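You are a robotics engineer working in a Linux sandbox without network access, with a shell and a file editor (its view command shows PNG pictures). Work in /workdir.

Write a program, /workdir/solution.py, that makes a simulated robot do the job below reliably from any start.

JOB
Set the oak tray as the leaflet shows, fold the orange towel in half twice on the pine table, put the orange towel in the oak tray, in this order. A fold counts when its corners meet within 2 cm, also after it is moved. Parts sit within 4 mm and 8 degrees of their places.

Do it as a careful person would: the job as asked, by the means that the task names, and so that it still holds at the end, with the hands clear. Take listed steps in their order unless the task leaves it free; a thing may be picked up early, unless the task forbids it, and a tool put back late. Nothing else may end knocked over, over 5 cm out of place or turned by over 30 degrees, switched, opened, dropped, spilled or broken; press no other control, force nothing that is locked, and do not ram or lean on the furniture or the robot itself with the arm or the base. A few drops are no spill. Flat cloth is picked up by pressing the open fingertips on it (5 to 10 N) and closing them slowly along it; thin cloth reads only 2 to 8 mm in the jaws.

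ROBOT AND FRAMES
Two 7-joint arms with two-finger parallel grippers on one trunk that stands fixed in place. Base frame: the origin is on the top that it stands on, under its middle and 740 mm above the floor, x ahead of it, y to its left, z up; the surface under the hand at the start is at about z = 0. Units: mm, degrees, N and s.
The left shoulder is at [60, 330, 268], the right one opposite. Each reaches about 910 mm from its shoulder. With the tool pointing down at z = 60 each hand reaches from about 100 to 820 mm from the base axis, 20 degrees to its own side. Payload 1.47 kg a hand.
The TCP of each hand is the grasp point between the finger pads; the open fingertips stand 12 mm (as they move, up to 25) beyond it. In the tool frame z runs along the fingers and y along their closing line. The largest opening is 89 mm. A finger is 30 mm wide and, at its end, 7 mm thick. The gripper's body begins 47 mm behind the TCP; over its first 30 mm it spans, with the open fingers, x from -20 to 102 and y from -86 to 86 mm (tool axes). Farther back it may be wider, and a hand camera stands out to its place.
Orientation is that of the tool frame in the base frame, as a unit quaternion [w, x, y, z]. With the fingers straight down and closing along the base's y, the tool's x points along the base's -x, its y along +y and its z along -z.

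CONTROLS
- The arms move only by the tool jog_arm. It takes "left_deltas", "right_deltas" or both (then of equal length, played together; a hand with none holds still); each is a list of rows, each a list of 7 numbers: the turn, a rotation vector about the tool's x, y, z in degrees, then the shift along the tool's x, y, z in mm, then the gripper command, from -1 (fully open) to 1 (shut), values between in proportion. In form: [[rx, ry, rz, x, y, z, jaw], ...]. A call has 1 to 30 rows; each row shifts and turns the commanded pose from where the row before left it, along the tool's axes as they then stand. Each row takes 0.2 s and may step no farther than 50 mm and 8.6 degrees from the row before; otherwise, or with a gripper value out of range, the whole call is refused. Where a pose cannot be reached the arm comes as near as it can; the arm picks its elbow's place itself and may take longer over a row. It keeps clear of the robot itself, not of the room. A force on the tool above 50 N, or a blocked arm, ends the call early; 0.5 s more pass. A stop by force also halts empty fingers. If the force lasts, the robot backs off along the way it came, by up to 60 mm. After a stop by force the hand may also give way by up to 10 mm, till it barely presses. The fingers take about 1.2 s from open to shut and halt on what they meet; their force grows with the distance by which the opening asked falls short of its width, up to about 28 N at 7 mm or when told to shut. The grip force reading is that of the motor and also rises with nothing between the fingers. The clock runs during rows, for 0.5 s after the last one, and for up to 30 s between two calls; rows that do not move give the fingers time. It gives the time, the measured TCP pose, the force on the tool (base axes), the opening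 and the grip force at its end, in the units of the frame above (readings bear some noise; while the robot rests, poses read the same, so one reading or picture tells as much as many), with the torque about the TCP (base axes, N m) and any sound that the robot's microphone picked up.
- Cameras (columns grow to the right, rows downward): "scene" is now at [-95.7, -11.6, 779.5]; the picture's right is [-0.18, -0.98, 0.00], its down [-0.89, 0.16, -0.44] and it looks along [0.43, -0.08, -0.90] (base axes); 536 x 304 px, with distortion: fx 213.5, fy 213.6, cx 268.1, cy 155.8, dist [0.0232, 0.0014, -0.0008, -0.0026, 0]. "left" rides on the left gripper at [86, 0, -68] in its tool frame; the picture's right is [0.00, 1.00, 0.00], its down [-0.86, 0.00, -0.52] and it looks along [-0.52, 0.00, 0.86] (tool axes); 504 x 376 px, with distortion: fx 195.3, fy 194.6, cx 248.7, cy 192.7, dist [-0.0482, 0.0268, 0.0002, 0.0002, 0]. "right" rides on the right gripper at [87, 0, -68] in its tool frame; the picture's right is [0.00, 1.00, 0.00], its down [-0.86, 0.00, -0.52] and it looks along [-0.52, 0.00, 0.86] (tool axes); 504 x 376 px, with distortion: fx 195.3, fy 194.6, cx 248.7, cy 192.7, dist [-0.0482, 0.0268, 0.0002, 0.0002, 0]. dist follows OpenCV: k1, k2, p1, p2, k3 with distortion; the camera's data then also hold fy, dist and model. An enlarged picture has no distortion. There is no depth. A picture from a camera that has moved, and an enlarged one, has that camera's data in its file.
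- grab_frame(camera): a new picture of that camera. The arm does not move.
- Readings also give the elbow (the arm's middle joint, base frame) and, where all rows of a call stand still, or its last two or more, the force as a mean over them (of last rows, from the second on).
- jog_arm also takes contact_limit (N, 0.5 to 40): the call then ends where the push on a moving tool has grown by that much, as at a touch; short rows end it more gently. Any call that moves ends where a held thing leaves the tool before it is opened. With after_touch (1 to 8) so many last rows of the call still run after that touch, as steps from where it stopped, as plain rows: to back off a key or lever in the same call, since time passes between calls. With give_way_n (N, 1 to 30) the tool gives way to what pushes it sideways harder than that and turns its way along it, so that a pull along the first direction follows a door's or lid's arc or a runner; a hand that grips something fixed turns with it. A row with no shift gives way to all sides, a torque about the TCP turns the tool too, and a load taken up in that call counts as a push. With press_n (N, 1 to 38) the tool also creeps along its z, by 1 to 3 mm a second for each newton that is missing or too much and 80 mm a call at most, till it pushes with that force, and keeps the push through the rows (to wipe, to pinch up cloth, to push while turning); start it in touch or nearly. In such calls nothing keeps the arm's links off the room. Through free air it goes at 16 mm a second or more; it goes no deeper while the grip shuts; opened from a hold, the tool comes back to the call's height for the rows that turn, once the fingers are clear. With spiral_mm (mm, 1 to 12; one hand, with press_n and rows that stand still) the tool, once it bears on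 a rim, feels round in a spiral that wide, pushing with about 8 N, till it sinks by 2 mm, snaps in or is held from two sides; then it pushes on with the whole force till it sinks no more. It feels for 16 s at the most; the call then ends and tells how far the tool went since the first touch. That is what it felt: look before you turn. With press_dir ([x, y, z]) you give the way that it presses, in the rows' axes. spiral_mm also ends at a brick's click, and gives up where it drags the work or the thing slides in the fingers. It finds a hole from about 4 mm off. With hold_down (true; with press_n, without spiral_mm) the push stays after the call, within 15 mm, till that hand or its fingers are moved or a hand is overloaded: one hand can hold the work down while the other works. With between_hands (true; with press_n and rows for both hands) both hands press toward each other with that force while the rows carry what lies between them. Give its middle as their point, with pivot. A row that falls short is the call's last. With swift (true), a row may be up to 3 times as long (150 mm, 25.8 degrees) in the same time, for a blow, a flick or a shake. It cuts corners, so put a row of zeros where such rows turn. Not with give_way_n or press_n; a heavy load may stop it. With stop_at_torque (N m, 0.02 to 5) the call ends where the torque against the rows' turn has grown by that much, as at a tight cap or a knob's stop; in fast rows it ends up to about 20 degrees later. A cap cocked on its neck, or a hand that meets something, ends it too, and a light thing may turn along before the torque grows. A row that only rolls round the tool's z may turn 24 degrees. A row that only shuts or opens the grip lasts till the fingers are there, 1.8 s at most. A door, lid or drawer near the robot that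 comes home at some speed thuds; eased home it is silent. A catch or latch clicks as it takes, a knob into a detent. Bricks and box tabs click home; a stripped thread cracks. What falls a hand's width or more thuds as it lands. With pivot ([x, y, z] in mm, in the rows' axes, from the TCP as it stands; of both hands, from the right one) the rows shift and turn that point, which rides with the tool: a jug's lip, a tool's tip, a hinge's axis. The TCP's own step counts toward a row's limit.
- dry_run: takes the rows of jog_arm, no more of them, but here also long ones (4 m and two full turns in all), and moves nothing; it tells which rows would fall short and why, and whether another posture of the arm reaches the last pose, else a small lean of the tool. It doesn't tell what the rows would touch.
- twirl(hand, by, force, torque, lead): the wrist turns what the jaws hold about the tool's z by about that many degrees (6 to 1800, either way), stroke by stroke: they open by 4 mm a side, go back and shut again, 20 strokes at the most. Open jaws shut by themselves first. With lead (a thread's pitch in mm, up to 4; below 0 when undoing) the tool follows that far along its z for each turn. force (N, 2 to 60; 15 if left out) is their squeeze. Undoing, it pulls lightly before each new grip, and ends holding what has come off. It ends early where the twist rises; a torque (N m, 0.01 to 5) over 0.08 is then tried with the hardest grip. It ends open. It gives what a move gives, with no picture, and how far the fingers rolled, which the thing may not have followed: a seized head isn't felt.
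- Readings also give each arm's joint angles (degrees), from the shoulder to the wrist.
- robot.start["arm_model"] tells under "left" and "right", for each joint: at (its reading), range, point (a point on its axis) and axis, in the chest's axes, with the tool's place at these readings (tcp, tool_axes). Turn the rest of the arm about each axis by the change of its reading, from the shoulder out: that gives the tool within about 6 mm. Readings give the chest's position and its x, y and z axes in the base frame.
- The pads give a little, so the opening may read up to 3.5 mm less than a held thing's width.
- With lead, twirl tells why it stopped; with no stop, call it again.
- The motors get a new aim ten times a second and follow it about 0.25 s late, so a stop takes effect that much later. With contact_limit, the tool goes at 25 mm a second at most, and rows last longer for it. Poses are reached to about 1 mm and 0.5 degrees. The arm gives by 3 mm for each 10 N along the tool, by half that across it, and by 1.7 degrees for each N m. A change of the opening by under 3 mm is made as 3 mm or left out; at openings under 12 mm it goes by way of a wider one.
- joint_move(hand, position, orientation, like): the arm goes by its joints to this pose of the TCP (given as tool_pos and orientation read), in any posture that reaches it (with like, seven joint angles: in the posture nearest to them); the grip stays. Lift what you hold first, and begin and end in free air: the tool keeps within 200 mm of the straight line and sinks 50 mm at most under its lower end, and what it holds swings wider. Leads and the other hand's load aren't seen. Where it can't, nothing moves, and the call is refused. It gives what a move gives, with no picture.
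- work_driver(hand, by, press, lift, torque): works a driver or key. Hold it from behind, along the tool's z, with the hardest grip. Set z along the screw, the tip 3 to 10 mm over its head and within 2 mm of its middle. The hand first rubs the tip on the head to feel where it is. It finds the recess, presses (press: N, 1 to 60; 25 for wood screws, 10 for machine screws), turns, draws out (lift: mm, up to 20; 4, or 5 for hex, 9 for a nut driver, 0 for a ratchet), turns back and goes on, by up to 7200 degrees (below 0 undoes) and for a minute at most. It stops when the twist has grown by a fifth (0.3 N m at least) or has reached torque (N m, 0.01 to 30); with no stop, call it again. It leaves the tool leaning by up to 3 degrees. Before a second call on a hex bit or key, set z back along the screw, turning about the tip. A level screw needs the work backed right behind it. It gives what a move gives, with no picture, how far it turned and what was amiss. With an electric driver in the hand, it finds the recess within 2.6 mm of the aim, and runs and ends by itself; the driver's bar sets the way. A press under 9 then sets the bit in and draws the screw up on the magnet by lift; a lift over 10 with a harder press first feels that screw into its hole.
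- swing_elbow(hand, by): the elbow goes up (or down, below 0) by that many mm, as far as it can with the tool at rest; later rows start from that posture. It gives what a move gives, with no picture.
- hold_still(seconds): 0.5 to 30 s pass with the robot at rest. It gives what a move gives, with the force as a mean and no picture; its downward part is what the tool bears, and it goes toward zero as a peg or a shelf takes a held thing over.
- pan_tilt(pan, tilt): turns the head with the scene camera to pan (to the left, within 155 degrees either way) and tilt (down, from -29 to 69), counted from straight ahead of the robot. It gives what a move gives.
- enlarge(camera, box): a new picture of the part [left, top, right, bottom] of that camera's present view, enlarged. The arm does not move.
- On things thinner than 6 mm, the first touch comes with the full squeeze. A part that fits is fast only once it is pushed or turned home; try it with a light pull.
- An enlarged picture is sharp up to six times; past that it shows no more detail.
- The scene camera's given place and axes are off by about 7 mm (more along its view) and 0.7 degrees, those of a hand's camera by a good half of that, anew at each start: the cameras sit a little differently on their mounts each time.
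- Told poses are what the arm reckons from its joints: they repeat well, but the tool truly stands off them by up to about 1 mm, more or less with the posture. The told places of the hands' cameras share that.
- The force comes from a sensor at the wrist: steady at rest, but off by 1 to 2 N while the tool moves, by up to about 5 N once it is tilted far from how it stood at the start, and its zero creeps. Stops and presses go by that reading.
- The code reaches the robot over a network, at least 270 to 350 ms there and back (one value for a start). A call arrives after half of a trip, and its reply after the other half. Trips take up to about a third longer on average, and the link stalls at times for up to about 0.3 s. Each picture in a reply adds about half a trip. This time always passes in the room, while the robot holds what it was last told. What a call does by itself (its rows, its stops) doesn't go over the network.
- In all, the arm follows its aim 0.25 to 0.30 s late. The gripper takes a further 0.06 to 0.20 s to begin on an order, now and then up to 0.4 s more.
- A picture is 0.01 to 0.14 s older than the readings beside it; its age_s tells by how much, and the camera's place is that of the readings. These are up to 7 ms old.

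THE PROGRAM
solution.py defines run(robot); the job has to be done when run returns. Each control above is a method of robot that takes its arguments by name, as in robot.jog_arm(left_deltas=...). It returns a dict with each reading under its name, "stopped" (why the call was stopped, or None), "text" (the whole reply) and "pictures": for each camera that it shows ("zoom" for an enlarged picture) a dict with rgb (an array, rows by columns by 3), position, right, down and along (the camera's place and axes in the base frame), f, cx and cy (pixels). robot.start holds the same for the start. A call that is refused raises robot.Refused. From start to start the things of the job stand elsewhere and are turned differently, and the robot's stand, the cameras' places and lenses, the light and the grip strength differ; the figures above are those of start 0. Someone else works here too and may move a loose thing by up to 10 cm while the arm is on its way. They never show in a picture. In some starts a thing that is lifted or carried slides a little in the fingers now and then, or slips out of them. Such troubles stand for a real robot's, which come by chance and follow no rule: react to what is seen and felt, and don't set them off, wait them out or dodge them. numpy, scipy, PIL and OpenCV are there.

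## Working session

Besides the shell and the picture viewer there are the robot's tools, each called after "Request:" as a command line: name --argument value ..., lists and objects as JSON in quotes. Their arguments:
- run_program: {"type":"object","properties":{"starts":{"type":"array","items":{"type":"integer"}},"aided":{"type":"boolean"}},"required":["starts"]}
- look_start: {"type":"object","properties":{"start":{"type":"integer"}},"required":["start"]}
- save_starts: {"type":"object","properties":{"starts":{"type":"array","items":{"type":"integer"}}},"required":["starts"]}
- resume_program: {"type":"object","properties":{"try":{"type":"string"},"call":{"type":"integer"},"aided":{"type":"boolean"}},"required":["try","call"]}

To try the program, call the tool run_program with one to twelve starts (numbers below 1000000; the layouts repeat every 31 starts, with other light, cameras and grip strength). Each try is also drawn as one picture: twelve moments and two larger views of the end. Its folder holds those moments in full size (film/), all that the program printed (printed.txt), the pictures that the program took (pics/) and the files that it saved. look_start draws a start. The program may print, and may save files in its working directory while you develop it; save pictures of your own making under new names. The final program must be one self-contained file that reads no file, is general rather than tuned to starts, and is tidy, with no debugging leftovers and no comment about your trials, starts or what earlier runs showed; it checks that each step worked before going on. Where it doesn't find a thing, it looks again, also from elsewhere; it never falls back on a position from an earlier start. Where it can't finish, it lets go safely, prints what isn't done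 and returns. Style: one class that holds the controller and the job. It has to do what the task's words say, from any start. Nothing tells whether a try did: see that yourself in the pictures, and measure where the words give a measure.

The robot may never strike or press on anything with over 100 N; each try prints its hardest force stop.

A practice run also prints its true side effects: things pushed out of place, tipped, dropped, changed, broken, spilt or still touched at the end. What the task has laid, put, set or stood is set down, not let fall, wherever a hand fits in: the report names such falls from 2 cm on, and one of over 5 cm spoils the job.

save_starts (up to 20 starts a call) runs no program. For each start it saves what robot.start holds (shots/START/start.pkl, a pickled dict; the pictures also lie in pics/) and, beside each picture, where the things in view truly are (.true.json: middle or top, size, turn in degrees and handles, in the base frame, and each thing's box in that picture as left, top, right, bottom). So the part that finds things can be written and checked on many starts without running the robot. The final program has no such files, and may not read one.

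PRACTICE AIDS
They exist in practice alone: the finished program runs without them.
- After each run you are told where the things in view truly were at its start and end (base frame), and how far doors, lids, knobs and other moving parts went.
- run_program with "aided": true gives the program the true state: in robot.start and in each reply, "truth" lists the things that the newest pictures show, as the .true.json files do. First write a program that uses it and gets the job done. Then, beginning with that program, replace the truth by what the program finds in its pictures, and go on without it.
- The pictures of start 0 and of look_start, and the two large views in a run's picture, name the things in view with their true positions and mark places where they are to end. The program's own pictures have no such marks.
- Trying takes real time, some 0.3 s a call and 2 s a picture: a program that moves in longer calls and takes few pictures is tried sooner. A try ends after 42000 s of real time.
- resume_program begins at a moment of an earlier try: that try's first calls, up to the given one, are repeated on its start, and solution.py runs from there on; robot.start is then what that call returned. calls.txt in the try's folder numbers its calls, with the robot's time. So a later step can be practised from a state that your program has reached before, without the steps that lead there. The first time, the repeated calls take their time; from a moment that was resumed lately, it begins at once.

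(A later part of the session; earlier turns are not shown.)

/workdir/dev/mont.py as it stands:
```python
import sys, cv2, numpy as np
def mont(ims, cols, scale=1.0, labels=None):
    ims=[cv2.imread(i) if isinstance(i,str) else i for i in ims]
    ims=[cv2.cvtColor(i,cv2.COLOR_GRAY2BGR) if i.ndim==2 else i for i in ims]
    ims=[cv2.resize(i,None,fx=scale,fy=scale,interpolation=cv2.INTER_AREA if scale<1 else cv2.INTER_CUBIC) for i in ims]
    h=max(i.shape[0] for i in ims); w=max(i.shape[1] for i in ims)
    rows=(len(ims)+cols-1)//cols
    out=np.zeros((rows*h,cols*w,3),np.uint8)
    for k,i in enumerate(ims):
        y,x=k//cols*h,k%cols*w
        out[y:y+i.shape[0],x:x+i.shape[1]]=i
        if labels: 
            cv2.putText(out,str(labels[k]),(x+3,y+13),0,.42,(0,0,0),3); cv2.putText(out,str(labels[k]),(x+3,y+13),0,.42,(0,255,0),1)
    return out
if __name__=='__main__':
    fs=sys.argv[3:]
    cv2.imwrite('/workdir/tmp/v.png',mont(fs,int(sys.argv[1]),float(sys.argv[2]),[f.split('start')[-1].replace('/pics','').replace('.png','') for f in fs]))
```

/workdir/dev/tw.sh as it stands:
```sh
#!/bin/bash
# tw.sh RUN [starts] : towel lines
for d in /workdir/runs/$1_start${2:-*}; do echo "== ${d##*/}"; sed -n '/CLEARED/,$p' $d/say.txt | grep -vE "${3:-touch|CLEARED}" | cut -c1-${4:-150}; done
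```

```bash
cd /workdir && for s in 15 16 18; do dev/tw.sh 042 $s "CLEARED|tail" 190; done; ls runs/042_start15 runs/042_start15/pics | head -60
```

```text
== 042_start15
#38 outline 237 [252,148] [508,153] 127 tips [[71,1,[-5.1,-3.2]],[88,0,[28.9,32]],[96,2,[25.3,11.4]],[97,2,[49,-27.2]]]
#38 TOWEL  [[510,250,4],[406,155,15],[593,123,3],[499,231,84]] .23 top 92 d [141,190,164,82,151,138]
#42 touch l [415.6, 159.1, 24.8] [-.10,.80,5.1]
#43 grip [l,3.5,19.9]
#53 grip [r,3.2,23.0]
#53 TOWEL caught 454 [[488,57,246],[545,65,600],[583,47,379],[544,-12,154]] .14 top 608 d [358,224,235,127,163,452]
#61 TOWEL hang [[387,57,164],[421,390,334],[448,258,130],[427,-27,335]] .28 top 371 d [375,244,351,194,212,417]
#69 outline 578 [401,229] [621,241] 88 tips [[42,3,[-26.4,37]],[72,3,[-79,-31]],[76,1,[-2.7,-4.8]],[97,0,[-4.2,.92]]]
#69 TOWEL  [[546,122,5],[735,443,12],[504,309,5],[696,2,41]] .56 top 75 d [372,267,363,195,191,443]
#73 touch l [512.7, 306.8, 27.8] [-.80,-1.1,6.0]
#75 grip [l,4.3,22.7]
#79 touch l [627.1, 370.8, 355.9] [-.40,-2.0,-.10]
#79 SETBACK the hands do not hold the ends of a long edge
#87 outline 428 [352,144] [577,173] 82 tips [[93,2,[-1.7,-.68]],[96,1,[-6.3,-2.2]],[97,2,[14.9,41]],[121,3,[10.8,-24.5]]]
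#87 TOWEL  [[543,23,3],[647,337,3],[572,353,25],[550,8,11]] .42 top 51 d [330,79,345,18,332,343]
#92 touch l [525.5, 7.1, 32.1] [.50,.30,5.6]
#93 grip [l,8.4,20.4]
#111 grip [r,3.2,22.7]
#111 TOWEL caught 395 [[556,40,425],[540,20,197],[607,20,258],[553,39,581]] .12 top 612 d [229,90,328,156,175,384]
#119 TOWEL hang [[453,257,161],[423,-40,329],[414,40,110],[433,313,311]] .28 top 359 d [342,233,339,161,226,353]
#128 outline 578 [472,217] [630,191] 90 tips [[37,1,[43,33]],[49,3,[39,-19.6]],[92,2,[-2.6,.95]],[100,0,[11.4,5.1]]]
#128 TOWEL  [[580,312,3],[693,-13,35],[519,100,10],[700,397,10]] .52 top 65 d [345,208,347,147,220,410]
#132 touch l [573.2, 312.9, 27.9] [-.50,.20,5.7]
#135 grip [l,7.3,8.2]
#139 touch l [626.7, 370.0, 356.0] [-.50,-2.9,.10]
#139 SETBACK the hands do not hold the ends of a long edge
== 042_start16
#66 outline 314 [254,176] [574,160] 167 tips [[55,1,[-2.0,-5.6]],[79,3,[63,-61]],[94,1,[-41,-35]],[96,3,[30,40]]]
#66 TOWEL  [[523,225,3],[465,90,15],[652,141,3],[525,237,65]] .30 top 92 d [147,194,170,63,153,166]
#69 touch l [466.5, 97.2, 24.8] [-1.1,1.0,5.6]
#70 grip [l,2.9,28.3]
#85 grip [r,2.9,27.7]
#85 TOWEL caught 448 [[536,-7,247],[545,43,599],[561,65,375],[582,-15,145]] .15 top 611 d [355,225,244,112,148,459]
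#86 TIGHT right -.12 ([419,-37,347] y75 t147)
#90 TOWEL hang [[400,77,103],[424,377,333],[454,247,135],[430,-37,318]] .28 top 351 d [378,238,338,245,181,414]
#99 outline 587 [467,236] [612,168] 88 tips [[27,3,[12.8,16.9]],[40,1,[7.7,-5.6]],[75,3,[-90,-77]],[96,0,[-2.7,.97]]]
#99 TOWEL  [[489,82,5],[726,393,16],[514,240,4],[703,-62,25]] .57 top 59 d [391,261,356,258,159,455]
#103 touch l [522.8, 240.4, 25.1] [1.0,.70,5.7]
#104 grip [l,4.4,27.8]
#107 REFUSED joint_move it found no way there; nothing moved
#109 touch l [626.6, 304.8, 357.2] [.20,-3.4,.10]
#109 SETBACK the hands do not hold the ends of a long edge
#117 outline 497 [370,187] [601,102] 91 tips [[64,2,[-20.4,-6.8]],[99,0,[21.2,33]],[100,1,[-10.6,9.4]],[127,0,[-4.2,-1.1]]]
#117 TOWEL  [[598,-67,5],[666,298,3],[572,301,7],[588,-36,15]] .48 top 45 d [371,94,337,34,368,343]
#120 touch l [580.1, 276.1, 24.7] [-3.2,1.4,7.9]
#123 grip [l,6.1,10.1]
#133 grip [r,4.0,28.1]
#133 TOWEL caught 410 [[528,-8,177],[586,-37,404],[550,62,594],[580,53,275]] .11 top 619 d [236,217,320,126,423,157]
#134 TIGHT right .70 ([419,-37,347] y75 t147)
#138 TOWEL hang [[427,-42,320],[464,115,283],[418,362,326],[463,30,172]] .31 top 370 d [165,254,368,168,404,139]
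#146 outline 602 [507,205] [647,136] 90 tips [[44,2,[10.8,-8.5]],[46,0,[56,24.5]],[88,3,[47,47]],[97,1,[-2.4,.47]]]
#146 TOWEL  [[697,-67,22],[542,248,3],[734,380,17],[547,36,3]] .54 top 76 d [351,233,391,182,448,212]
#149 touch l [549.2, 244.5, 26.6] [-.80,-.70,6.0]
#150 grip [l,3.2,28.0]
#153 REFUSED joint_move it found no way there; nothing moved
#155 touch l [626.5, 325.2, 357.0] [-.20,-2.9,.50]
#163 outline 523 [462,218] [485,169] 59 tips [[50,2,[2.2,-2.5]],[92,1,[-4.2,-1.8]],[100,0,[18.7,25.4]],[108,0,[-2.0,-2.9]]]
#163 TOWEL  [[430,-69,5],[437,310,3],[688,315,28],[530,119,3]] .50 top 33 d [379,252,252,212,463,212]
#163 SETBACK not flat
== 042_start18
#67 outline 339 [245,184] [639,313] 168 tips [[54,1,[-1.8,-6.9]],[94,1,[-34,-45]],[108,0,[62,14.3]],[108,2,[56,-22.2]]]
#67 TOWEL  [[589,371,3],[532,237,15],[717,290,3],[672,392,4]] .32 top 60 d [146,192,111,85,151,209]
#71 touch l [532.1, 246.6, 25.1] [-3.0,.40,8.5]
#72 grip [l,2.9,24.2]
#86 grip [r,2.9,27.8]
#86 TOWEL caught 451 [[527,80,246],[544,129,599],[562,150,375],[579,66,144]] .14 top 611 d [356,225,246,115,150,460]
#94 TOWEL hang [[385,82,109],[423,381,333],[456,252,134],[429,-37,320]] .28 top 350 d [375,239,344,246,185,418]
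#102 outline 564 [423,230] [610,316] 87 tips [[43,1,[3.3,-6.7]],[44,3,[-94,58]],[61,3,[-61,-32]],[97,0,[-2.3,.40]]]
#102 TOWEL  [[488,212,5],[727,521,17],[515,371,3],[698,62,25]] .57 top 56 d [390,260,359,258,161,459]
#105 touch l [522.7, 370.9, 24.6] [-.10,-.90,4.0]
#106 grip [l,4.0,21.5]
#110 touch l [627.9, 438.5, 355.8] [-.30,-3.3,-.90]
#110 SETBACK the hands do not hold the ends of a long edge
#118 outline 369 [375,133] [585,210] 72 tips [[59,2,[-5.4,1.2]],[64,3,[-5.3,-108]],[82,3,[98,-27.8]],[97,1,[-4.8,-.22]]]
#118 TOWEL  [[560,38,3],[678,380,3],[581,414,5],[584,87,31]] .36 top 56 d [361,102,328,61,376,308]
#121 touch l [516.5, 168.1, 34.4] [-.60,-1.8,6.2]
#124 grip [l,2.9,27.7]
#126 TIGHT right 4.0 ([495,-64,190] y80 t105)
#141 grip [r,2.9,28.3]
#141 TOWEL caught 384 [[566,128,295],[611,78,214],[500,203,374],[555,197,492]] .16 top 593 d [105,231,130,209,127,307]
#146 TOWEL hang [[446,164,70],[430,-35,319],[430,144,141],[362,265,236]] .16 top 361 d [319,252,168,211,75,318]
#154 outline 609 [362,275] [676,285] 134 tips [[40,1,[-8.8,40]],[52,3,[88,41]],[68,1,[-65,-55]],[85,3,[124,-70]]]
#154 TOWEL  [[458,312,3],[698,64,22],[563,265,3],[612,368,9]] .58 top 62 d [345,242,114,163,115,316]
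#157 touch l [466.1, 314.2, 27.0] [-.20,.60,4.9]
#158 grip [l,4.4,24.8]
#162 touch l [627.8, 420.2, 357.0] [-.40,-3.3,-.40]
#162 SETBACK the hands do not hold the ends of a long edge
runs/042_start15:
c026.jpg
c038.jpg
c069.jpg
c087.jpg
c128.jpg
calls.txt
film
film.png
log.jsonl
o026_search_board.jpg
o026_search_cork.jpg
o026_search_crock.jpg
o026_search_dish.jpg
o026_search_leaflet.jpg
o026_search_pink.jpg
o026_search_soap.jpg
o026_search_teal.jpg
o026_search_tray.jpg
o026_search_yellow.jpg
o032_search_tray.jpg
pics
printed.txt
say.txt
solution.py
states.pkl
t051.jpg
t103.jpg
t109.jpg

runs/042_start15/pics:
000_left.json
000_left.png
000_right.json
000_right.png
000_scene.json
000_scene.png
001_left.json
001_left.png
002_right.json
002_right.png
009_left.json
009_left.png
010_right.json
010_right.png
013_left.json
013_left.png
014_right.json
014_right.png
016_left.json
016_left.png
017_right.json
017_right.png
020_left.json
020_left.png
021_right.json
021_right.png
023_left.json
023_left.png
024_right.json
```

```bash
cd /workdir && for s in 27 17 2; do dev/tw.sh 042 $s "CLEARED|tail|grip" 170; done; python3 dev/mont.py 4 0.8 runs/042_start16/c099.jpg runs/042_start16/c146.jpg runs/042_start16/c163.jpg runs/042_start15/c069.jpg runs/042_start17/c*.jpg
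```

```text
== 042_start27
#68 outline 274 [242,158] [587,247] 124 tips [[29,3,[22.4,42]],[58,1,[-2.4,-2.9]],[70,0,[36,23.9]],[101,1,[-30,-41]]]
#68 TOWEL  [[600,342,3],[466,281,12],[632,194,3],[581,331,55]] .27 top 85 d [147,187,155,56,151,132]
#71 touch l [555.7, 367.6, 38.8] [2.1,-.20,6.2]
#89 TOWEL caught 392 [[532,136,518],[588,118,232],[521,60,201],[566,155,464]] .11 top 605 d [291,93,283,66,326,235]
#97 TOWEL hang [[444,387,281],[427,45,107],[420,-43,334],[449,265,168]] .23 top 362 d [384,243,351,166,433,229]
#106 outline 618 [394,254] [683,280] 68 tips [[44,2,[-16.4,45]],[78,2,[-80,-29.8]],[100,1,[-2.8,1.7]],[108,3,[-3.7,-3.1]]]
#106 TOWEL  [[665,506,3],[496,159,3],[693,34,38],[574,357,4]] .59 top 67 d [385,235,345,174,474,212]
#109 touch l [583.9, 357.2, 28.5] [-.10,.50,6.6]
#114 touch l [627.9, 402.6, 356.0] [-.20,-2.4,-.20]
#114 SETBACK the hands do not hold the ends of a long edge
#122 outline 282 [338,144] [565,230] 73 tips [[70,2,[-5.1,-5.1]],[95,0,[62,-45]],[113,1,[-5.0,-4.2]],[129,3,[-3.8,2.0]]]
#122 TOWEL  [[606,368,3],[507,237,3],[542,55,3],[578,406,8]] .28 top 51 d [164,185,352,47,319,183]
#127 touch l [539.5, 63.6, 25.2] [.30,.40,4.1]
#131 TIGHT right 5.7 ([495,-84,190] y80 t105)
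#143 TOWEL caught 419 [[574,78,157],[458,72,369],[549,110,593],[577,155,276]] .09 top 610 d [241,244,321,141,437,172]
#148 TOWEL hang [[439,-44,298],[393,248,107],[427,351,328],[419,30,191]] .21 top 374 d [351,246,349,131,396,235]
#157 outline 575 [389,243] [611,280] 89 tips [[40,0,[-39,37]],[72,3,[64,45]],[86,2,[-2.0,-2.9]],[98,3,[-1.2,1.3]]]
#157 TOWEL  [[706,43,3],[488,341,5],[720,474,8],[558,125,3]] .57 top 80 d [369,267,384,169,431,227]
#160 touch l [495.3, 338.5, 27.2] [.60,.70,5.7]
#165 touch l [627.0, 435.1, 356.5] [.10,-2.8,.00]
#173 outline 596 [387,271] [546,222] 82 tips [[79,0,[38,-32]],[91,2,[-4.9,-.16]],[94,1,[-5.5,-.77]],[109,0,[-3.7,-3.3]]]
#173 TOWEL  [[471,51,3],[437,434,3],[707,397,3],[495,213,3]] .56 top 34 d [384,272,280,163,418,228]
#173 SETBACK not flat
== 042_start17
#68 outline 300 [247,171] [540,245] 150 tips [[67,1,[-6.4,-1.6]],[74,0,[65,-52]],[84,0,[-4.0,-14.9]],[85,3,[37,26.7]]]
#68 TOWEL  [[507,331,3],[417,223,15],[610,212,3],[504,330,74]] .30 top 95 d [141,193,173,71,157,149]
#71 touch l [427.0, 228.2, 25.4] [-.10,1.4,5.3]
#82 TOWEL caught 446 [[515,139,239],[549,145,596],[571,84,380],[514,80,143]] .11 top 607 d [358,225,243,112,161,458]
#90 TOWEL hang [[399,43,177],[422,384,330],[460,263,124],[430,-37,314]] .28 top 364 d [374,241,356,161,234,421]
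#99 outline 559 [358,241] [627,328] 92 tips [[51,3,[-64,65]],[69,0,[54,36]],[99,2,[-4.5,1.7]],[103,0,[-4.4,1.9]]]
#99 TOWEL  [[587,183,5],[741,516,3],[501,386,4],[703,71,21]] .57 top 69 d [366,272,374,162,220,446]
#103 touch l [510.8, 381.5, 26.8] [-2.0,-1.1,8.3]
#109 touch l [627.0, 452.4, 356.5] [-.20,-2.9,-.50]
#117 outline 978 [398,280] [560,239] 84 tips [[73,2,[.76,4.1]],[91,3,[25.5,-21.9]],[92,0,[.93,-.13]],[98,1,[-3.6,1.2]]]
#117 TOWEL  [[650,31,3],[710,424,5],[446,451,17],[462,65,3]] .89 top 21 d [397,265,386,191,467,436]
#121 touch l [579.7, 421.9, 28.7] [1.4,-.50,5.8]
#132 outline 586 [395,167] [546,283] 90 tips [[90,1,[83,85]],[99,0,[79,-82]],[99,3,[-3.4,1.8]],[109,2,[-7.8,-1.2]]]
#132 TOWEL  [[577,84,7],[584,479,14],[614,483,3],[614,88,4]] .55 top 20 d [395,32,395,37,400,392]
#132 RESULT fold1 [-37,-4.0,3.0] [-30,-4.0,11.0]
#135 touch l [577.2, 283.9, 34.3] [-.30,1.0,6.9]
#145 outline 304 [208,157] [565,182] 176 tips [[99,0,[145,-110]],[110,3,[4.0,-4.1]],[122,0,[100,63]],[125,0,[205,26.1]]]
#145 TOWEL  [[648,132,3],[650,120,23],[656,96,4],[654,107,3]] .29 top 33 d [23,31,11,25,36,24]
#145 RESULT fold2 37 [[-4,18,3],[-2,6,23],[4,-18,4],[2,-7,3]]
#151 touch r [474.0, 191.4, 38.8] [-1.0,-.30,8.1]
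#153 SETBACK the jaws did not get the towel
== 042_start2
#66 outline 322 [247,178] [654,132] 140 tips [[67,1,[-5.1,-2.5]],[87,3,[16.0,-17.9]],[88,3,[-5.7,-43]],[100,2,[53,-27.2]]]
#66 TOWEL  [[635,215,3],[526,124,15],[714,82,3],[720,192,3]] .31 top 62 d [142,193,110,88,154,205]
#69 touch l [536.1, 128.8, 25.1] [.70,1.3,4.5]
#85 TOWEL caught 461 [[514,43,242],[544,52,597],[534,14,370],[515,-35,147]] .15 top 609 d [356,230,229,122,132,459]
#86 TIGHT right -8.6 ([419,-37,347] y75 t147)
#86 SETBACK the right arm has no room for that
#94 outline 428 [351,155] [539,140] 92 tips [[79,1,[-17.8,-44]],[91,3,[24.6,2.5]],[93,0,[-4.1,-1.8]],[109,3,[23.0,-34]]]
#94 TOWEL  [[463,16,6],[569,356,3],[548,248,3],[594,-8,36]] .42 top 48 d [356,110,262,136,247,366]
#98 touch l [472.3, 20.2, 26.9] [-1.4,1.4,7.6]
#113 TOWEL caught 451 [[540,45,600],[509,44,234],[587,-19,144],[558,76,370]] .12 top 600 d [367,134,246,232,462,148]
#114 TIGHT right -10.0 ([419,-37,347] y75 t147)
#114 SETBACK the right arm has no room for that
```

View /workdir/tmp/v.png

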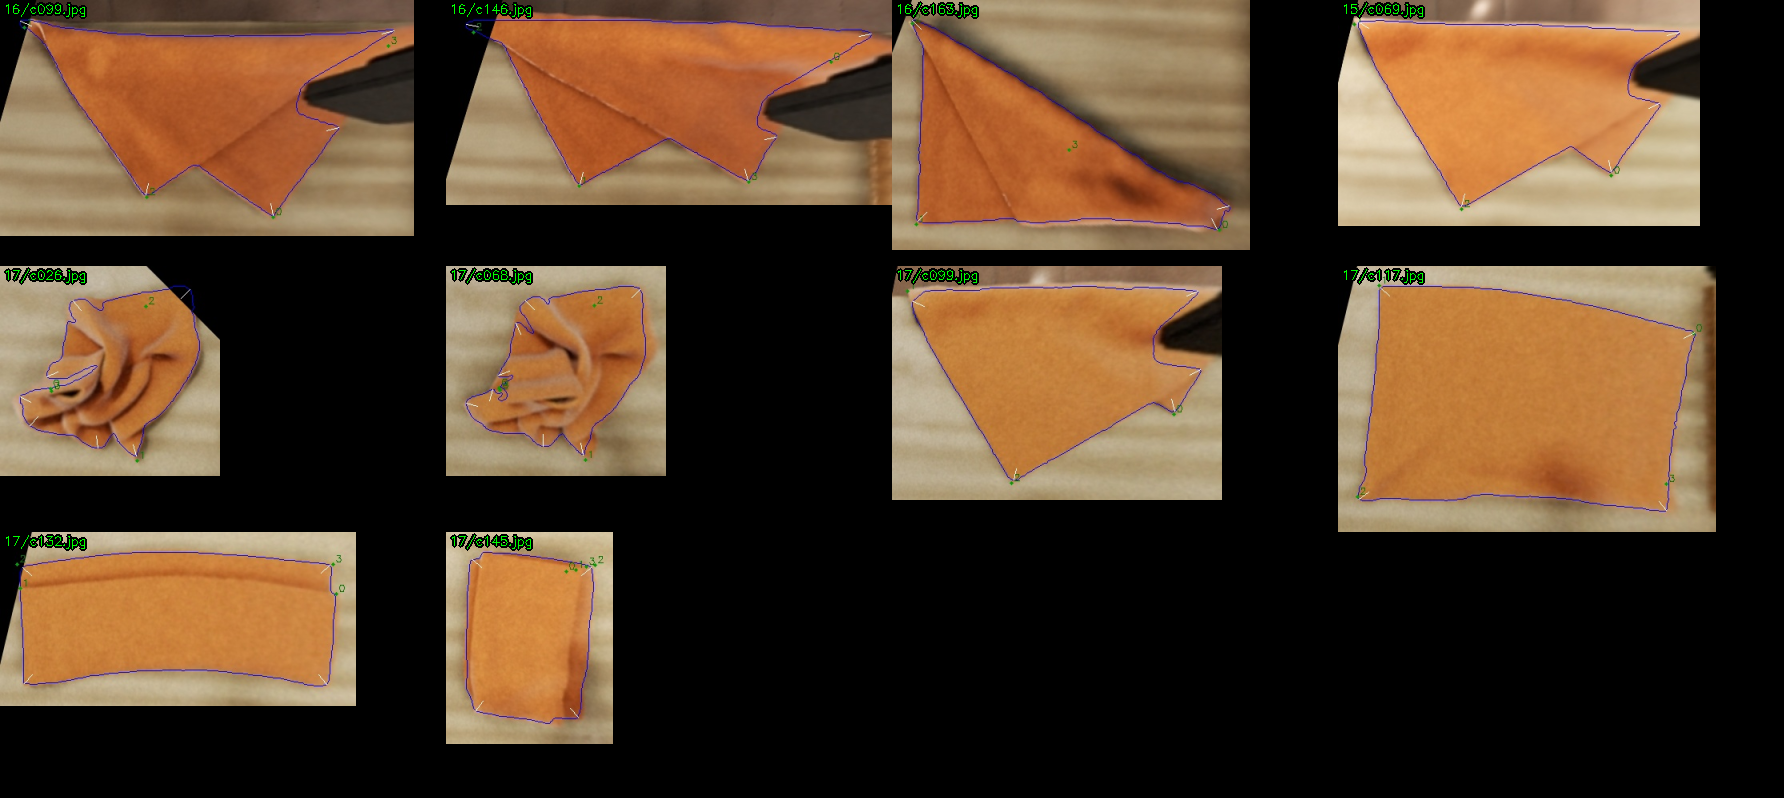

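```bash
cd /workdir; cat src/2_cloth.py; cat src/3_arm.py
```

```text
def cloth_patch(redness, share):
    """The largest patch that is redder than wood, cut off at a share of its own redness: its mask and its border."""
    level, mask, border = 0.52, np.zeros(redness.shape, bool), np.zeros((1, 2), np.int32)
    for _ in range(2):
        loops = cv2.findContours(cv2.morphologyEx(np.uint8(redness > level), cv2.MORPH_OPEN, np.ones((3, 3))),
                                 cv2.RETR_EXTERNAL, cv2.CHAIN_APPROX_NONE)[0]
        if loops:
            border = max(loops, key=cv2.contourArea)[:, 0]
            mask = cv2.fillPoly(np.zeros(redness.shape, np.uint8), [border], 1) > 0
            level = share * np.median(redness[mask])
    return mask, border


class Outline:
    """The border of the towel on a level, where all views that show a spot agree on its colour."""
    SPOTS = np.stack(np.meshgrid(np.arange(250, 750, 1.5), np.arange(-560, 660, 1.5), 0.0, indexing="ij"), -1)[:, :, 0]

    def __init__(self, views, height, allowed, share=0.54):
        pixels = [view.project(self.SPOTS + height * UP) for view in views]
        seen = np.array([sample(view.clear, px) for view, px in zip(views, pixels)]) > 0
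        redness = np.where(seen, [sample(view.redness(), px) for view, px in zip(views, pixels)], 9).min(0)
        mask, border = cloth_patch(redness * (seen.any(0) & allowed), share)
        self.inside, self.area = self.SPOTS[::3, ::3][mask[::3, ::3]], 1.5 ** 2 * mask.sum()
        if self.area < 4000:
            raise Setback("the towel is not to be seen")
        loop = gaussian_filter1d(self.SPOTS[border[:, 1], border[:, 0]], 1.2, axis=0, mode="wrap")
        self.points = along_loop(loop, int(norm(np.roll(loop, 1, 0) - loop).sum() / 2) + 1)[0]
        self.middle = (self.points.min(0) + self.points.max(0)) / 2

    def tips(self):
        """The corners, sharpest first: each one's point, the direction into the cloth, and its angle."""
        back, ahead = (unit(np.roll(self.points, shift, 0) - self.points) for shift in (14, -14))
        angles = np.where(np.cross(ahead, back)[:, 2] > 0, angle_between(ahead, back), 180)
        sharp = np.flatnonzero((angles < 135) & (angles == minimum_filter1d(angles, 25, mode="wrap")))
        return [(self.points[i], bearing(ahead[i] + back[i]), angles[i]) for i in sharp[np.argsort(angles[sharp])]]

    def frame(self, along):
        """The pose and half sizes of the rectangle round the cloth, its x axis the long side nearest to `along`."""
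        middle, sides, angle = cv2.minAreaRect(np.float32(self.points[:, :2]))
        angle = along + wrap(angle + 90 * (sides[1] > sides[0]) - along, 180)
        return (at(middle, 0), rot(UP * angle)), np.array([max(sides), min(sides)]) / 2

    def section(self, pose, low, high):
        """Where the two sides of the cloth cross the y axis of a pose, on average over a stretch of its x axis."""
        x, y, _ = within(pose, self.points).T
        sides = [y[(x > low) & (x < high) & (y * side > 0)] for side in (-1, 1)]
        return np.array([np.median(side) if len(side) else 0 for side in sides])


def lowest_corner(views):
    """The lowest point of a hanging cloth, where the lines of sight to it meet, and by how much they miss."""
    eyes, crossers = [], []
    for view in views:
        rays = view.sight(cloth_patch(view.redness() * view.clear, 0.56)[1]) @ view.pose[1].T
        slopes = rays[:, 2] / np.maximum(rays @ unit(at(view.pose[1][:, 2], 0)), 0.05)
        ray = unit(rays[slopes < slopes.min() + 0.008].mean(0))
        eyes.append(view.pose[0])
        crossers.append(np.eye(3) - np.outer(ray, ray))
    point = np.linalg.lstsq(np.concatenate(crossers), np.concatenate([c @ e for c, e in zip(crossers, eyes)]))[0]
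    return point, max(norm(c @ (point - e)) for c, e in zip(crossers, eyes))


# ---------------------------------------------------------------- arm kinematics

class Arm:
    """One arm's kinematics, worked out for many postures (rows of joint angles) at once."""

    def __init__(self, hand, model):
        self.hand = hand
        self.zero, self.range, self.points, self.axes, self.tcp = (
            np.array(model[key], float) for key in ("at", "range", "point", "axis", "tcp"))
        self.range[[3, 5], 0] = 25, 3  # a straighter elbow or wrist is too near its singularity
        self.tool_axes = np.array(model["tool_axes"]).T
        self.leaflet = np.array([[0.0, 0.0, -1e4]])

    def forward(self, postures):
        turn, shift, points, axes = np.eye(3)[None].repeat(len(postures), 0), SHOULDER[self.hand] * UP, [], []
        for point, axis, change in zip(self.points, self.axes, (postures - self.zero).T):
            points.append(turn @ point + shift)
            axes.append(turn @ axis)
            turn = turn @ rot(change[:, None] * axis)
            shift = points[-1] - turn @ point
        return turn @ self.tcp + shift, turn @ self.tool_axes, np.stack(points, 1), np.stack(axes, 1)

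    def reach(self, postures, pose, rounds):
        """The least joint changes toward a pose, as the robot's own controller makes them, and what is left."""
        postures = postures.copy()
        for _ in range(rounds):
            tcp, tool, points, axes = self.forward(postures)
            miss = np.c_[pose[0] - tcp, rotvec(pose[1] @ tool.transpose(0, 2, 1))]
            rates = np.concatenate([np.radians(np.cross(axes, tcp[:, None] - points)), axes], 2)
            step = (rates @ np.linalg.solve(rates.transpose(0, 2, 1) @ rates + 1e-3 * np.eye(6), miss[..., None]))[..., 0]
            postures += step / np.maximum(1, abs(step).max(1, keepdims=True) / 25)
        return postures, abs(miss).max(1)

    def postures(self, pose):
        out = bearing(pose[0] - SHOULDER[self.hand])
        roll = SIDE[self.hand] * wrap(out - split(pose[1])[0])
        seeds = np.array([[first, second, 0.8 * wrap(SIDE[self.hand] * out - first), 100, fifth, 50, roll - fifth]
                          for first in range(10, 171, 10) for second in (-85, -35, 40) for fifth in (-80, 0, 80)], float)
        found, miss = self.reach(seeds, pose, 16)
        found = wrap(found[miss < 0.5])
        found = found[(found[:, 0] > 0) & (self.margin(found) > 0)]
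        return found[np.unique(np.round(found / 4), axis=0, return_index=True)[1]]

    def room(self, postures):
        """The least margin to the leaflet or the table."""
        tcp, tool, points, axes = self.forward(postures)
        along, inward = SIDE[self.hand] * axes[:, 2], SIDE[self.hand] * axes[:, 1]
        sheet = (self.leaflet - points[0, 0]).T
        a, b, c = along @ sheet, inward @ sheet, np.cross(along, inward) @ sheet
        upper_arm = np.sqrt((a - a.clip(0, 290)) ** 2 + (b - b.clip(0, 85)) ** 2 + c ** 2).min(1) - 62
        links = np.stack([points[:, 3], points[:, [3, 5]].mean(1), points[:, 5], points[:, 6] - 97 * tool[:, :, 2]], 1)
        forearm = norm(links[:, :, None] - self.leaflet).min((1, 2)) - 75
        wrist = norm((tcp - 130 * tool[:, :, 2])[:, None] - self.leaflet).min(1) - 50
        return np.min([upper_arm, forearm, wrist, links[..., 2].min(1) - 140], 0)

    def margin(self, postures):
        """The least margin to a joint's stop."""
        return np.minimum(postures - self.range[:, 0], self.range[:, 1] - postures).min(1)

    def rehearse(self, postures, poses):
        """The least room, and the least margin to a joint's stop, on the way through the poses from each posture."""
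        margins = []
        for pose in poses:
            postures, miss = self.reach(postures, pose, 3)
            margins.append([self.room(postures), np.where(miss > 3, -miss - 20, self.margin(postures))])
        return np.min(margins, 0)


def coordinates(hand, pose, roll=0.0):
    """A pose as position, heading and lean, the heading unwound to where the wrist can roll."""
    heading, lean = split(pose[1])
    middle = bearing(pose[0] - SHOULDER[hand]) - SIDE[hand] * roll
    return np.r_[pose[0], middle + wrap(heading - middle), lean]


def tracks(starts, paths, step, turn):
    """Each hand's path cut into small steps, the hands passing their waypoints together."""
    rows = {hand: [starts[hand]] for hand in paths}
    for goals in zip(*paths.values()):
        ends = {hand: coordinates(hand, goal) for hand, goal in zip(paths, goals)}
        gaps = [ends[hand] - rows[hand][-1] for hand in paths]
        count = int(max(max(norm(gap[:3]) / step, (abs(gap[3]) + norm(gap[4:])) / turn) for gap in gaps)) + 1
        for hand in paths:
            rows[hand] += list(np.linspace(rows[hand][-1], ends[hand], count + 1)[1:])
    return {hand: [(row[:3], rot(row[4:]) @ attitude(row[3])) for row in rows[hand]] for hand in paths}
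```

```bash
cd /workdir && cat src/0_geometry.py | sed -n 1,110p; cat tmp/lay.py tmp/r7.py tmp/r15.py tmp/sim.py; cat dev/lib.py
```

```text
"""Sets the oak tray as the leaflet shows, folds the orange towel twice and lays it in the tray.

Lengths are mm, angles degrees. A pose is a pair (position, axes) in the base frame.
"""
import contextlib
import itertools

import cv2
import numpy as np
from scipy.ndimage import gaussian_filter1d, minimum_filter1d
from scipy.optimize import least_squares
from scipy.signal import correlate
from scipy.spatial import KDTree
from scipy.spatial.transform import Rotation

SHOULDER = {"left": np.array([60.0, 330.0, 268.0]), "right": np.array([60.0, -330.0, 268.0])}
SIDE = {"left": -1, "right": 1}
FULL_OPEN = 88.8
FAR_EDGE, TOWEL = 730, (395, 275)
AHEAD, LEFT, UP = np.eye(3)


class Setback(Exception):
    """A step did not work; it may be tried again."""


# ---------------------------------------------------------------- geometry

def other(hand):
    return "left" if hand == "right" else "right"


def rot(vector):
    return Rotation.from_rotvec(vector, degrees=True).as_matrix()


def rotvec(matrix):
    return Rotation.from_matrix(matrix).as_rotvec(degrees=True)


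def norm(v):
    return np.linalg.norm(v, axis=-1)


def unit(v):
    return np.asarray(v, float) / np.maximum(norm(v), 1e-9)[..., None]


def bearing(v):
    return float(np.degrees(np.arctan2(v[1], v[0])))


def toward(angle):
    return np.array([np.cos(np.radians(angle)), np.sin(np.radians(angle)), 0.0])


def angle_between(a, b):
    return np.degrees(np.arccos(np.clip((unit(a) * unit(b)).sum(-1), -1, 1)))


def swing(a, b):
    """The shortest rotation vector that takes direction a to b."""
    return unit(np.cross(a, b)) * angle_between(a, b)


def wrap(angle, period=360):
    return (angle + period / 2) % period - period / 2


def at(p, z):
    return np.array([p[0], p[1], z], float)


def placed(pose, points):
    return pose[0] + np.asarray(points, float) @ pose[1].T


def within(pose, points):
    return (np.asarray(points, float) - pose[0]) @ pose[1]


def compose(outer, inner):
    return placed(outer, inner[0]), outer[1] @ inner[1]


def inverse(pose):
    return -pose[0] @ pose[1], pose[1].T


def raised(pose, by):
    return pose[0] + by * UP, pose[1]


def attitude(heading, lean=0.0, lean_to=0.0):
    """Tool axes with the camera side at `heading` and the fingers leaning from straight down toward `lean_to`."""
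    return rot(np.cross(toward(lean_to), UP) * lean) @ rot(UP * heading) @ np.diag([1.0, -1.0, -1.0])


def split(axes):
    """The heading of tool axes and their lean as a rotation vector."""
    lean = swing(-UP, axes[:, 2])
    return bearing(rot(-lean) @ axes[:, 0]), lean


def tip_length(width):
    """How far the fingertips stand beyond the TCP at this opening."""
    return float(np.interp(width, [0, 20, 30, 40, 50, 70, FULL_OPEN], [24.5, 25.1, 24.8, 24.1, 22.7, 18.6, 12.1]))


def spot(point, axes, z):
import sys; sys.path.insert(0,'/workdir/dev')
from lib import *
def layout(s):
    T={}
    for f in glob.glob(f'/workdir/shots/{s}/**/*.true.json',recursive=True):
        d=json.load(open(f)); d=d if isinstance(d,list) else d.get('things',d)
        for t in d:
            if 'top' not in t: T[t['name']]=t
    return T
def job(s):
    T=layout(s); F=Fake(); F.start=pickle.load(open(f'/workdir/shots/{s}/start.pkl','rb')); j=Job(F)
    for n,full in NAMES.items():
        t=T.get(full)
        if t: j.where[n]=(np.array(t['centre'])*[1,1,n in PARTS],rot(UP*(t['yaw']-90*(n in('board','leaflet')))))
    sheet = [(94 - z * 145 / 265, y, z) for z, count in ((265, 22), (200, 8), (130, 8), (60, 8)) for y in np.linspace(-210, 210, count)]
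    for a in j.arms.values(): a.leaflet=placed(j.where['leaflet'],sheet)
    j.T=T; return j
if __name__=='__main__':
    for s in range(17,31):
        j=job(s); w=j.where
        print(s,'lane',int(j.lane()),*[(n[:3],*w[n][0][:2].astype(int).tolist(),int(bearing(w[n][1][:,0]))) for n in ('leaflet','board','tray') if n in w],'towel',np.int32(j.T['orange towel']['centre'][:2]))
    print(list(j.T))
from lay import *
def setj(s):
    j=job(s)
    for n in PARTS: j.where[n]=j.seat(n)
    return j
def ev(j,h,path,width=4,skip=0):
    a=j.arms[h]; Q=a.postures(path[0])
    if not len(Q): return 'none'
    tr=tracks({h:coordinates(h,path[0])},{h:path[1:]},50,12)[h]
    r=a.rehearse(Q,tr); k=np.minimum(np.minimum(r[0],r[1]*1.5),20+r[1]/10).argmax(); cl=hand_cloud(width)
    gap=j.clearance(np.concatenate([placed(p,cl) for p in tr]),table=False)
    return f"{r[0,k]:3.0f}/{r[1,k]:3.0f}@{Q[k,0]:3.0f} g{gap:3.0f}"
if __name__=='__main__':
  for s in (26,2,7,21,5,18,17):
    j=setj(s); y=j.lane(); tail=np.array([525,y+60,150]); out=[]
    for lean,to,e in ((50,30,15),(50,40,15),(55,36,15),(45,36,15)):
        path=[(tail-130*SIDEWAYS[:,2],SIDEWAYS),(tail,SIDEWAYS)]+[spot([x,y],attitude(70,l,to),z) for x,z,l in ((470,330,30),(420,262,25),(600,205,40),(700,110,lean-5),(715,25,lean-5))]
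        path+=[spot([x,y],attitude(45,l,to),z) for x,z,l in ((640,330,lean-5),(748,300,lean),(748,50,lean),(680,20,lean-8),(450,10,e))]
        out.append(ev(j,'right',path))
    print(s,int(y),*out,sep=' | ')
from r14 import *
def why(j,hand,path,k=5):
    arm,now=j.arms[hand],j.joints(hand); Q=arm.postures(path[0]); r=arm.rehearse(Q,tracks({hand:coordinates(hand,path[0])},{hand:path[1:]},50,12)[hand])
    start,end=j.pose(hand),path[0]; corners=np.r_[np.concatenate(hand_pieces(j.width(hand))),[[102,0,-47]]]
    floor=min(placed(start,corners)[:,2].min(),placed(end,corners)[:,2].min(),120)-25; T=[]
    for share in np.linspace(.1,.9,7):
        b=now+share*(Q-now); tcp,tool=arm.forward(b)[:2]
        T.append([arm.room(b)+4,160-norm(tcp-start[0]-share*(end[0]-start[0])),tcp[:,2]+(tool[:,2]@corners.T).min(1)-floor,tcp[:,2]-min(start[0][2],end[0][2])+45])
    T=np.min(T,0); print('now',np.int32(now[0]),j.plan(hand,path)[0])
    for i in np.argsort(-r.min(0))[:k*2:2]: print(np.int32(Q[i]),np.int32(r[:,i]),np.int32(T[:,i]))
if __name__=='__main__':
  for s,n in ((15,47),(29,133),(17,76)):
    j=job_at(Run(f'041_start{s}'),n); j.arms['right'].range[1,1]=0; tail=np.array([520,j.lane()+60,150])
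    P=[(at(tail-150*SIDEWAYS[:,2],190),SIDEWAYS),(tail,SIDEWAYS),j.diagonal(0)['right'][0]]; why(j,'right',P)
  tr(j,'right',P)
from r7 import *
def setq(j,h,q):
    tcp,tool=j.arms[h].forward(q)[:2]; x,y,z,w=Rotation.from_matrix(tool[0]).as_quat()
    j.last=dict(j.last,**{h+'_joint angles':q[0].tolist(),h+'_tool_pos':tcp[0].tolist(),h+'_orientation':[w,x,y,z]})
def go(j,h,path,n=None,sway=150):
    r,legs=j.plan(h,path,sway)
    if len(legs): setq(j,h,legs[-1:])
    q=j.joints(h); q0=q[0].copy()
    for p in tracks({h:j.here(h)},{h:path[:n]},40,8)[h]: q,_=j.arms[h].reach(q,p,3)
    setq(j,h,q); return f"{r:3.0f} L{len(legs)} {q0[0]:3.0f},{q0[1]:3.0f}"
def pin(j,h,pt,hd,then):
    P=[[raised(p,90),p,raised(p,90),*then] for p in [spot(pt,attitude(hd,l,hd),0) for l in (0,12,-12,24,-24)]]
    return go(j,h,max(P,key=lambda p:min(j.plan(h,p)[0],6)))
def park(j,h):
    go(j,h,[(at(j.pose(h)[0],170),j.pose(h)[1])]); return go(j,h,[(np.array([440.,-470*SIDE[h],290]),attitude(70*SIDE[h]))])
if __name__=='__main__':
  for s in (26,7,29,5,18,17):
    j=setj(s); y=j.lane(); h='right'; setq(j,h,np.array([[16,-16,-31,121,-9,73,-82.]])); tail=np.array([520,max(y+60,40)-50,150])
    o=[go(j,h,[(at(tail-150*SIDEWAYS[:,2],190),SIDEWAYS),(tail,SIDEWAYS),j.diagonal(0)[h][0]])]
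    D=j.over_edge(h,y,45,280,450)
    o+=[go(j,h,j.diagonal(0)[h]+D,5,50)]; go(j,h,D[:1]); o+=[go(j,h,D,None,60),park(j,h)]
    o+=[pin(j,h,[575,y+15],90,j.over_edge(h,y+15,90,140,480))]; park(j,h)
    side = 1 if abs(j.where["tray"][1][0, 1]) > 0.7 else -1; pt=np.array([495,y+80,0])
    o+=[pin(j,h,pt,90*side,[spot(pt + sh, attitude(90*side, 28, 50), sh[2]) for sh in ([55, 0, 130], [70, -50, 280])]+j.into_bay(side))]
    print(s,int(y),*o,sep=' | ')
import sys, glob, json, pickle, time
sys.path.insert(0,'/workdir/dev')
from data import *
open('/workdir/tmp/all.py','w').write(''.join(open(_f).read() for _f in sorted(glob.glob('/workdir/src/[0-9]*.py'))))
exec(compile(open('/workdir/tmp/all.py').read(),'/workdir/tmp/all.py','exec'))
np.set_printoptions(precision=1,suppress=True,linewidth=200)
NAMES={'yellow':'yellow miniature','pink':'pink miniature','teal':'teal miniature','crock':'stoneware crock','cork':'wide cork','dish':'china dish','soap':'olive soap tablet','tray':'oak tray','board':'toiletries board','leaflet':'oak tray leaflet'}
CAM=(np.array([86.5,0,-68]),np.array([[0,1,0],[-.856,0,-.517],[-.517,0,.856]]).T)
def view(p,x,full=None,width=88.8):
    q=full or p; tool=compose((q['position'],np.c_[q['right'],q['down'],q['along']]),inverse(CAM))
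    return View(p,x,[placed(tool,k) for k in hand_pieces(width)])
def draw(v,items,crop=None,size=250):
    im=v.rgb[:,:,::-1].copy(); im[v.clear==0]=im[v.clear==0]//2+np.uint8([100,0,0]); o=np.zeros(2); k=1
    if crop is not None:
        c=v.project(crop[0]); r=norm(v.project(crop[0]+crop[1]*v.pose[1][:,0])-c); k=size/2/r; o=c-r
        im=cv2.warpAffine(im,np.array([[k,0,-k*o[0]],[0,k,-k*o[1]]]),(size,size),flags=cv2.INTER_CUBIC)
    for sh,pose in items:
        for q in (v.project(sh.outline(pose,v.pose[0],70)[0])-o)*k: cv2.circle(im,tuple(np.int32(q*16)),14,(0,0,255),-1,cv2.LINE_AA,4)
    return im
class Run:
    def __init__(s,d):
        s.d=d if d.startswith('runs') else 'runs/'+d; s.log={r['n']:r for r in log(s.d)}
        fs=[f for f in sorted(glob.glob(s.d+'/pics/*.png')) if not f.split('/')[-1].startswith('000_')]
        ns=[n for n,r in s.log.items() if r['call'] in ('grab_frame','enlarge')]
        s.files=dict(zip(ns,fs))
    def state(s,n): return [r for k,r in s.log.items() if k<=n and 'left_tool_pos' in r][-1]
    def pose(s,n,h):
        r=s.state(n); w,*v=r[h+'_orientation']; return np.array(r[h+'_tool_pos']),Rotation.from_quat([*v,w]).as_matrix()
    def view(s,n,mount=None):
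        c=s.log[n]['camera']; m=np.array(s.log[max(s.log)]['mount'][c]) if mount is None else mount
        return View(load(s.files[n]),m,[placed(s.pose(n,c),k) for k in hand_pieces(s.state(n)[c+'_width'])] if c!='scene' else [])
    def truth(s,n,name):
        return [t for k,r in s.log.items() if k<=n for t in r.get('truth',[]) if t['name']==NAMES.get(name,name) and 'top' not in t][-1]
def states(R):
    f=open(R.d+'/states.pkl','rb'); S={}
    while True:
        try: n,s=pickle.load(f); S[n]=s
        except EOFError: return S
def cases(pattern,kind='search',names=PARTS,last=260):
    import re
    for d in sorted(glob.glob('runs/'+pattern)):
        R=Run(d); S=states(R); seen=set()
        for l in open(d+'/say.txt'):
            m=re.match(r'#(\d+) '+kind+r' (\w+)',l)
            if m and 24<int(m[1])<last and m[2] in names and R.log[int(m[1])]['call']=='enlarge':
                n,name=int(m[1]),m[2]; t=R.truth(n,name); key=(name,*t['centre'],len(S[n]['set']))
                if key in seen: continue
                seen.add(key); vs=[R.view(k) for k in [k for k in R.files if k<=n][-2 if kind=='search' else -1:]]
                for p in S[n]['set']*(name=='tray')+list(S[n]['held'][:1] if S[n]['held'] else ()):
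                    for v in vs[-1:] if S[n]['held'] and p==S[n]['held'][0] else vs: v.hide(placed(S[n]['where'][p],SHAPES[p].points))
                yield d[5:],n,name,vs,t
class Fake:
    Refused=KeyError
    def __init__(s): s.start=pickle.load(open('/workdir/shots/0/start.pkl','rb'))
def job_at(R,n):
    j=Job(Fake()); st=states(R)[n]; j.__dict__.update(st); j.last=R.state(n)
    for a in j.arms.values(): a.leaflet=st['sheet']
    return j
def rectify(v,pose,xs,ys,z):
    G=np.stack(np.meshgrid(xs,ys,float(z),indexing='ij'),-1)[:,:,0]; return sample(v.rgb,v.project(placed(pose,G)))[:,:,::-1].copy()
```

```bash
cd /workdir && sed -n 45,93p dev/e5.py | cut -c1-260; cat tmp/r14.py; sed -n 110,125p src/0_geometry.py
```

```text
        s.move('left', p, R, contact_limit=1.5); s.T('edge')
        y1 = (s.pose('left')[0] + 25 * R[:, 2])[1] - 7
        s.follow({'left': s.over('left', y1, -45, 320, 450, 15), 'right': right}, step=25)
        s.leave(SIDE); s.T('flat'); s.view()
    def view(s): s.zoom('scene', [580, s.y0 + 190, 0], 240, s.frame('scene'))
    def fold1(s):
        k = s.corners(); y0 = s.y0
        M = {'right': at((k[0] + k[3]) / 2, 0), 'left': at((k[1] + k[2]) / 2, 0)}; v = unit(M['left'] - M['right']); span = np.linalg.norm(M['left'] - M['right']) - 24
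        way = {h: s.over(h, y0 + 15 + (h == 'left') * (span + 4), 90 * SIDE[h], 190, 470, 20) for h in SIDE}
        for h in SIDE:
            R = attitude(bearing(SIDE[h] * v)); q = M[h] + 12 * SIDE[h] * v
            s.opening[h] = 60
            s.ready(h, [spot(q, R, 90), spot(q, R, 0), spot(q, R, 90)] + way[h])
            s.move(h, *spot(q, R, -1), step=30)
        s.grip({'left': 0, 'right': 0})
        s.follow({h: [(s.pose(h)[0] + 90 * UP, s.pose(h)[1])] + way[h] for h in SIDE}, step=25)
        s.leave(SIDE, 40); s.T('fold1'); s.view()
    def fold2(s):
        k = s.corners(); y0 = s.y0
        s.move('right', [500, y0 - 270, 220], attitude(60, 20, 25))
        h = 'left'; A, B = at((k[1] + k[2]) / 2, 0), at((k[0] + k[3]) / 2, 0)
        u = unit(B - A); v = np.cross(UP, u); R = attitude(bearing(v)); q = (A + B) / 2 - 55 * v
        way = s.over(h, y0 + 90, -90, 250, 490, 30)
        s.opening[h] = 65
        s.ready(h, [spot(q, R, 90), spot(q, R, 3), spot(q, R, 220)] + way)
        s.move(h, *spot(q, R, -3), step=30)
        s.grip({h: 0})
        s.follow({h: [spot(q, R, 220)] + way}, step=25)
        s.leave([h], 40); s.T('fold2'); s.move(h, [520, y0 + 450, 250]); s.view()
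    def carry(s):
        k = s.corners(); tray = s.tray
        h = 'right'; R = attitude(90); q = np.array([k[:, 0].mean() - 178, s.y0 + 90, 0])
        c = at(tray['centre'], 0) - 38 * toward(tray['yaw']); way = toward(tray['yaw'] + 90)
        if way @ [-1, -1, 0] < 0: way = -way
        on = lambda d, z, lean: spot(c + d * way + 14 * np.cross(UP, way), attitude(bearing(way) - 90, lean, bearing(-way)), z)
        if way[0] < -.7: far = c[0] - 775; path = [spot(q + [80, 0, 0], R, 130), spot(q + [120, 0, 0], attitude(90, 25, 20), 310), on(-50, 310, 35), on(far, 250, 45), on(far, 60, 45), on(-120, 48, 40)]
        else: path = [spot(q, R, 25), on(-200, 45, 20), on(-120, 48, 30)]
        path += [on(40, 30, 30), on(98, 14, 30)]
        s.opening[h] = 60
        s.ready(h, [spot(q, R, 90), spot(q, R, 0)] + path)
        s.move(h, *spot(q, R, 5), step=30); s.frame(h)
        s.grip({h: 0}); s.T('regrasp')
        s.follow({h: path}, step=25)
        s.grip({h: 36}); s.follow({h: [on(105, 70, 30), on(30, 180, 0)]}); s.T('end'); s.frame(h)

def run(robot):
    s = Job(robot)
    s.frame('scene'); s.tray = s.truth('oak tray'); s.y0 = s.tray['centre'][1] + 205
    for step in VAR: getattr(s, step)()
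from r9 import *
from t9 import terms
def tr(j,h,path):
    a=j.arms[h]; Q=a.postures(path[0]); r=a.rehearse(Q,tracks({h:coordinates(h,path[0])},{h:path[1:]},50,12)[h]); q=Q[[r.min(0).argmax()]]
    for p0,p1 in zip(path[:1]+path,path):
        for p in tracks({h:coordinates(h,p0)},{h:[p1]},50,12)[h]: q,m=a.reach(q,p,3)
        print(p[0].round().astype(int),q[0].round().astype(int),terms(a,q).astype(int))
if __name__=='__main__':
  for s in (18,3):
    j=setj(s); y=j.lane(); j.arms['right'].range[0,0]=95
    side = 1 if abs(j.where["tray"][1][0, 1]) > 0.7 else -1; pt=np.array([495,y+80,0])
    tr(j,'right',[spot(pt,attitude(90*side,24,90),z) for z in (90,0)]+[spot(pt + a * AHEAD, attitude(90*side, 25, 33), z) for a, z in ((70, 130), (100, 300))]+j.into_bay(side))
def spot(point, axes, z):
    """The pose that puts the shut fingertips over `point`, their lowest edge at height z."""
    return at(point, z + 10 * abs(axes[2, 0]) + 4 * abs(axes[2, 1])) - 25 * axes[:, 2], axes


def ring(z, x, y=None, corner=None):
    """A circle of radius x, or a rounded rectangle with half sides x and y, at height z."""
    y, corner = (x, x) if y is None else (y, corner)
    angles = np.radians(np.arange(5, 360, 10))
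    c, s = np.cos(angles), np.sin(angles)
    return np.c_[np.sign(c) * (x - corner) + corner * c, np.sign(s) * (y - corner) + corner * s, np.full(36, z)]


def along_loop(loop, count):
    """Evenly spaced points round a closed polygon, and its direction at each."""
    sides = np.roll(loop, -1, 0) - loop
```

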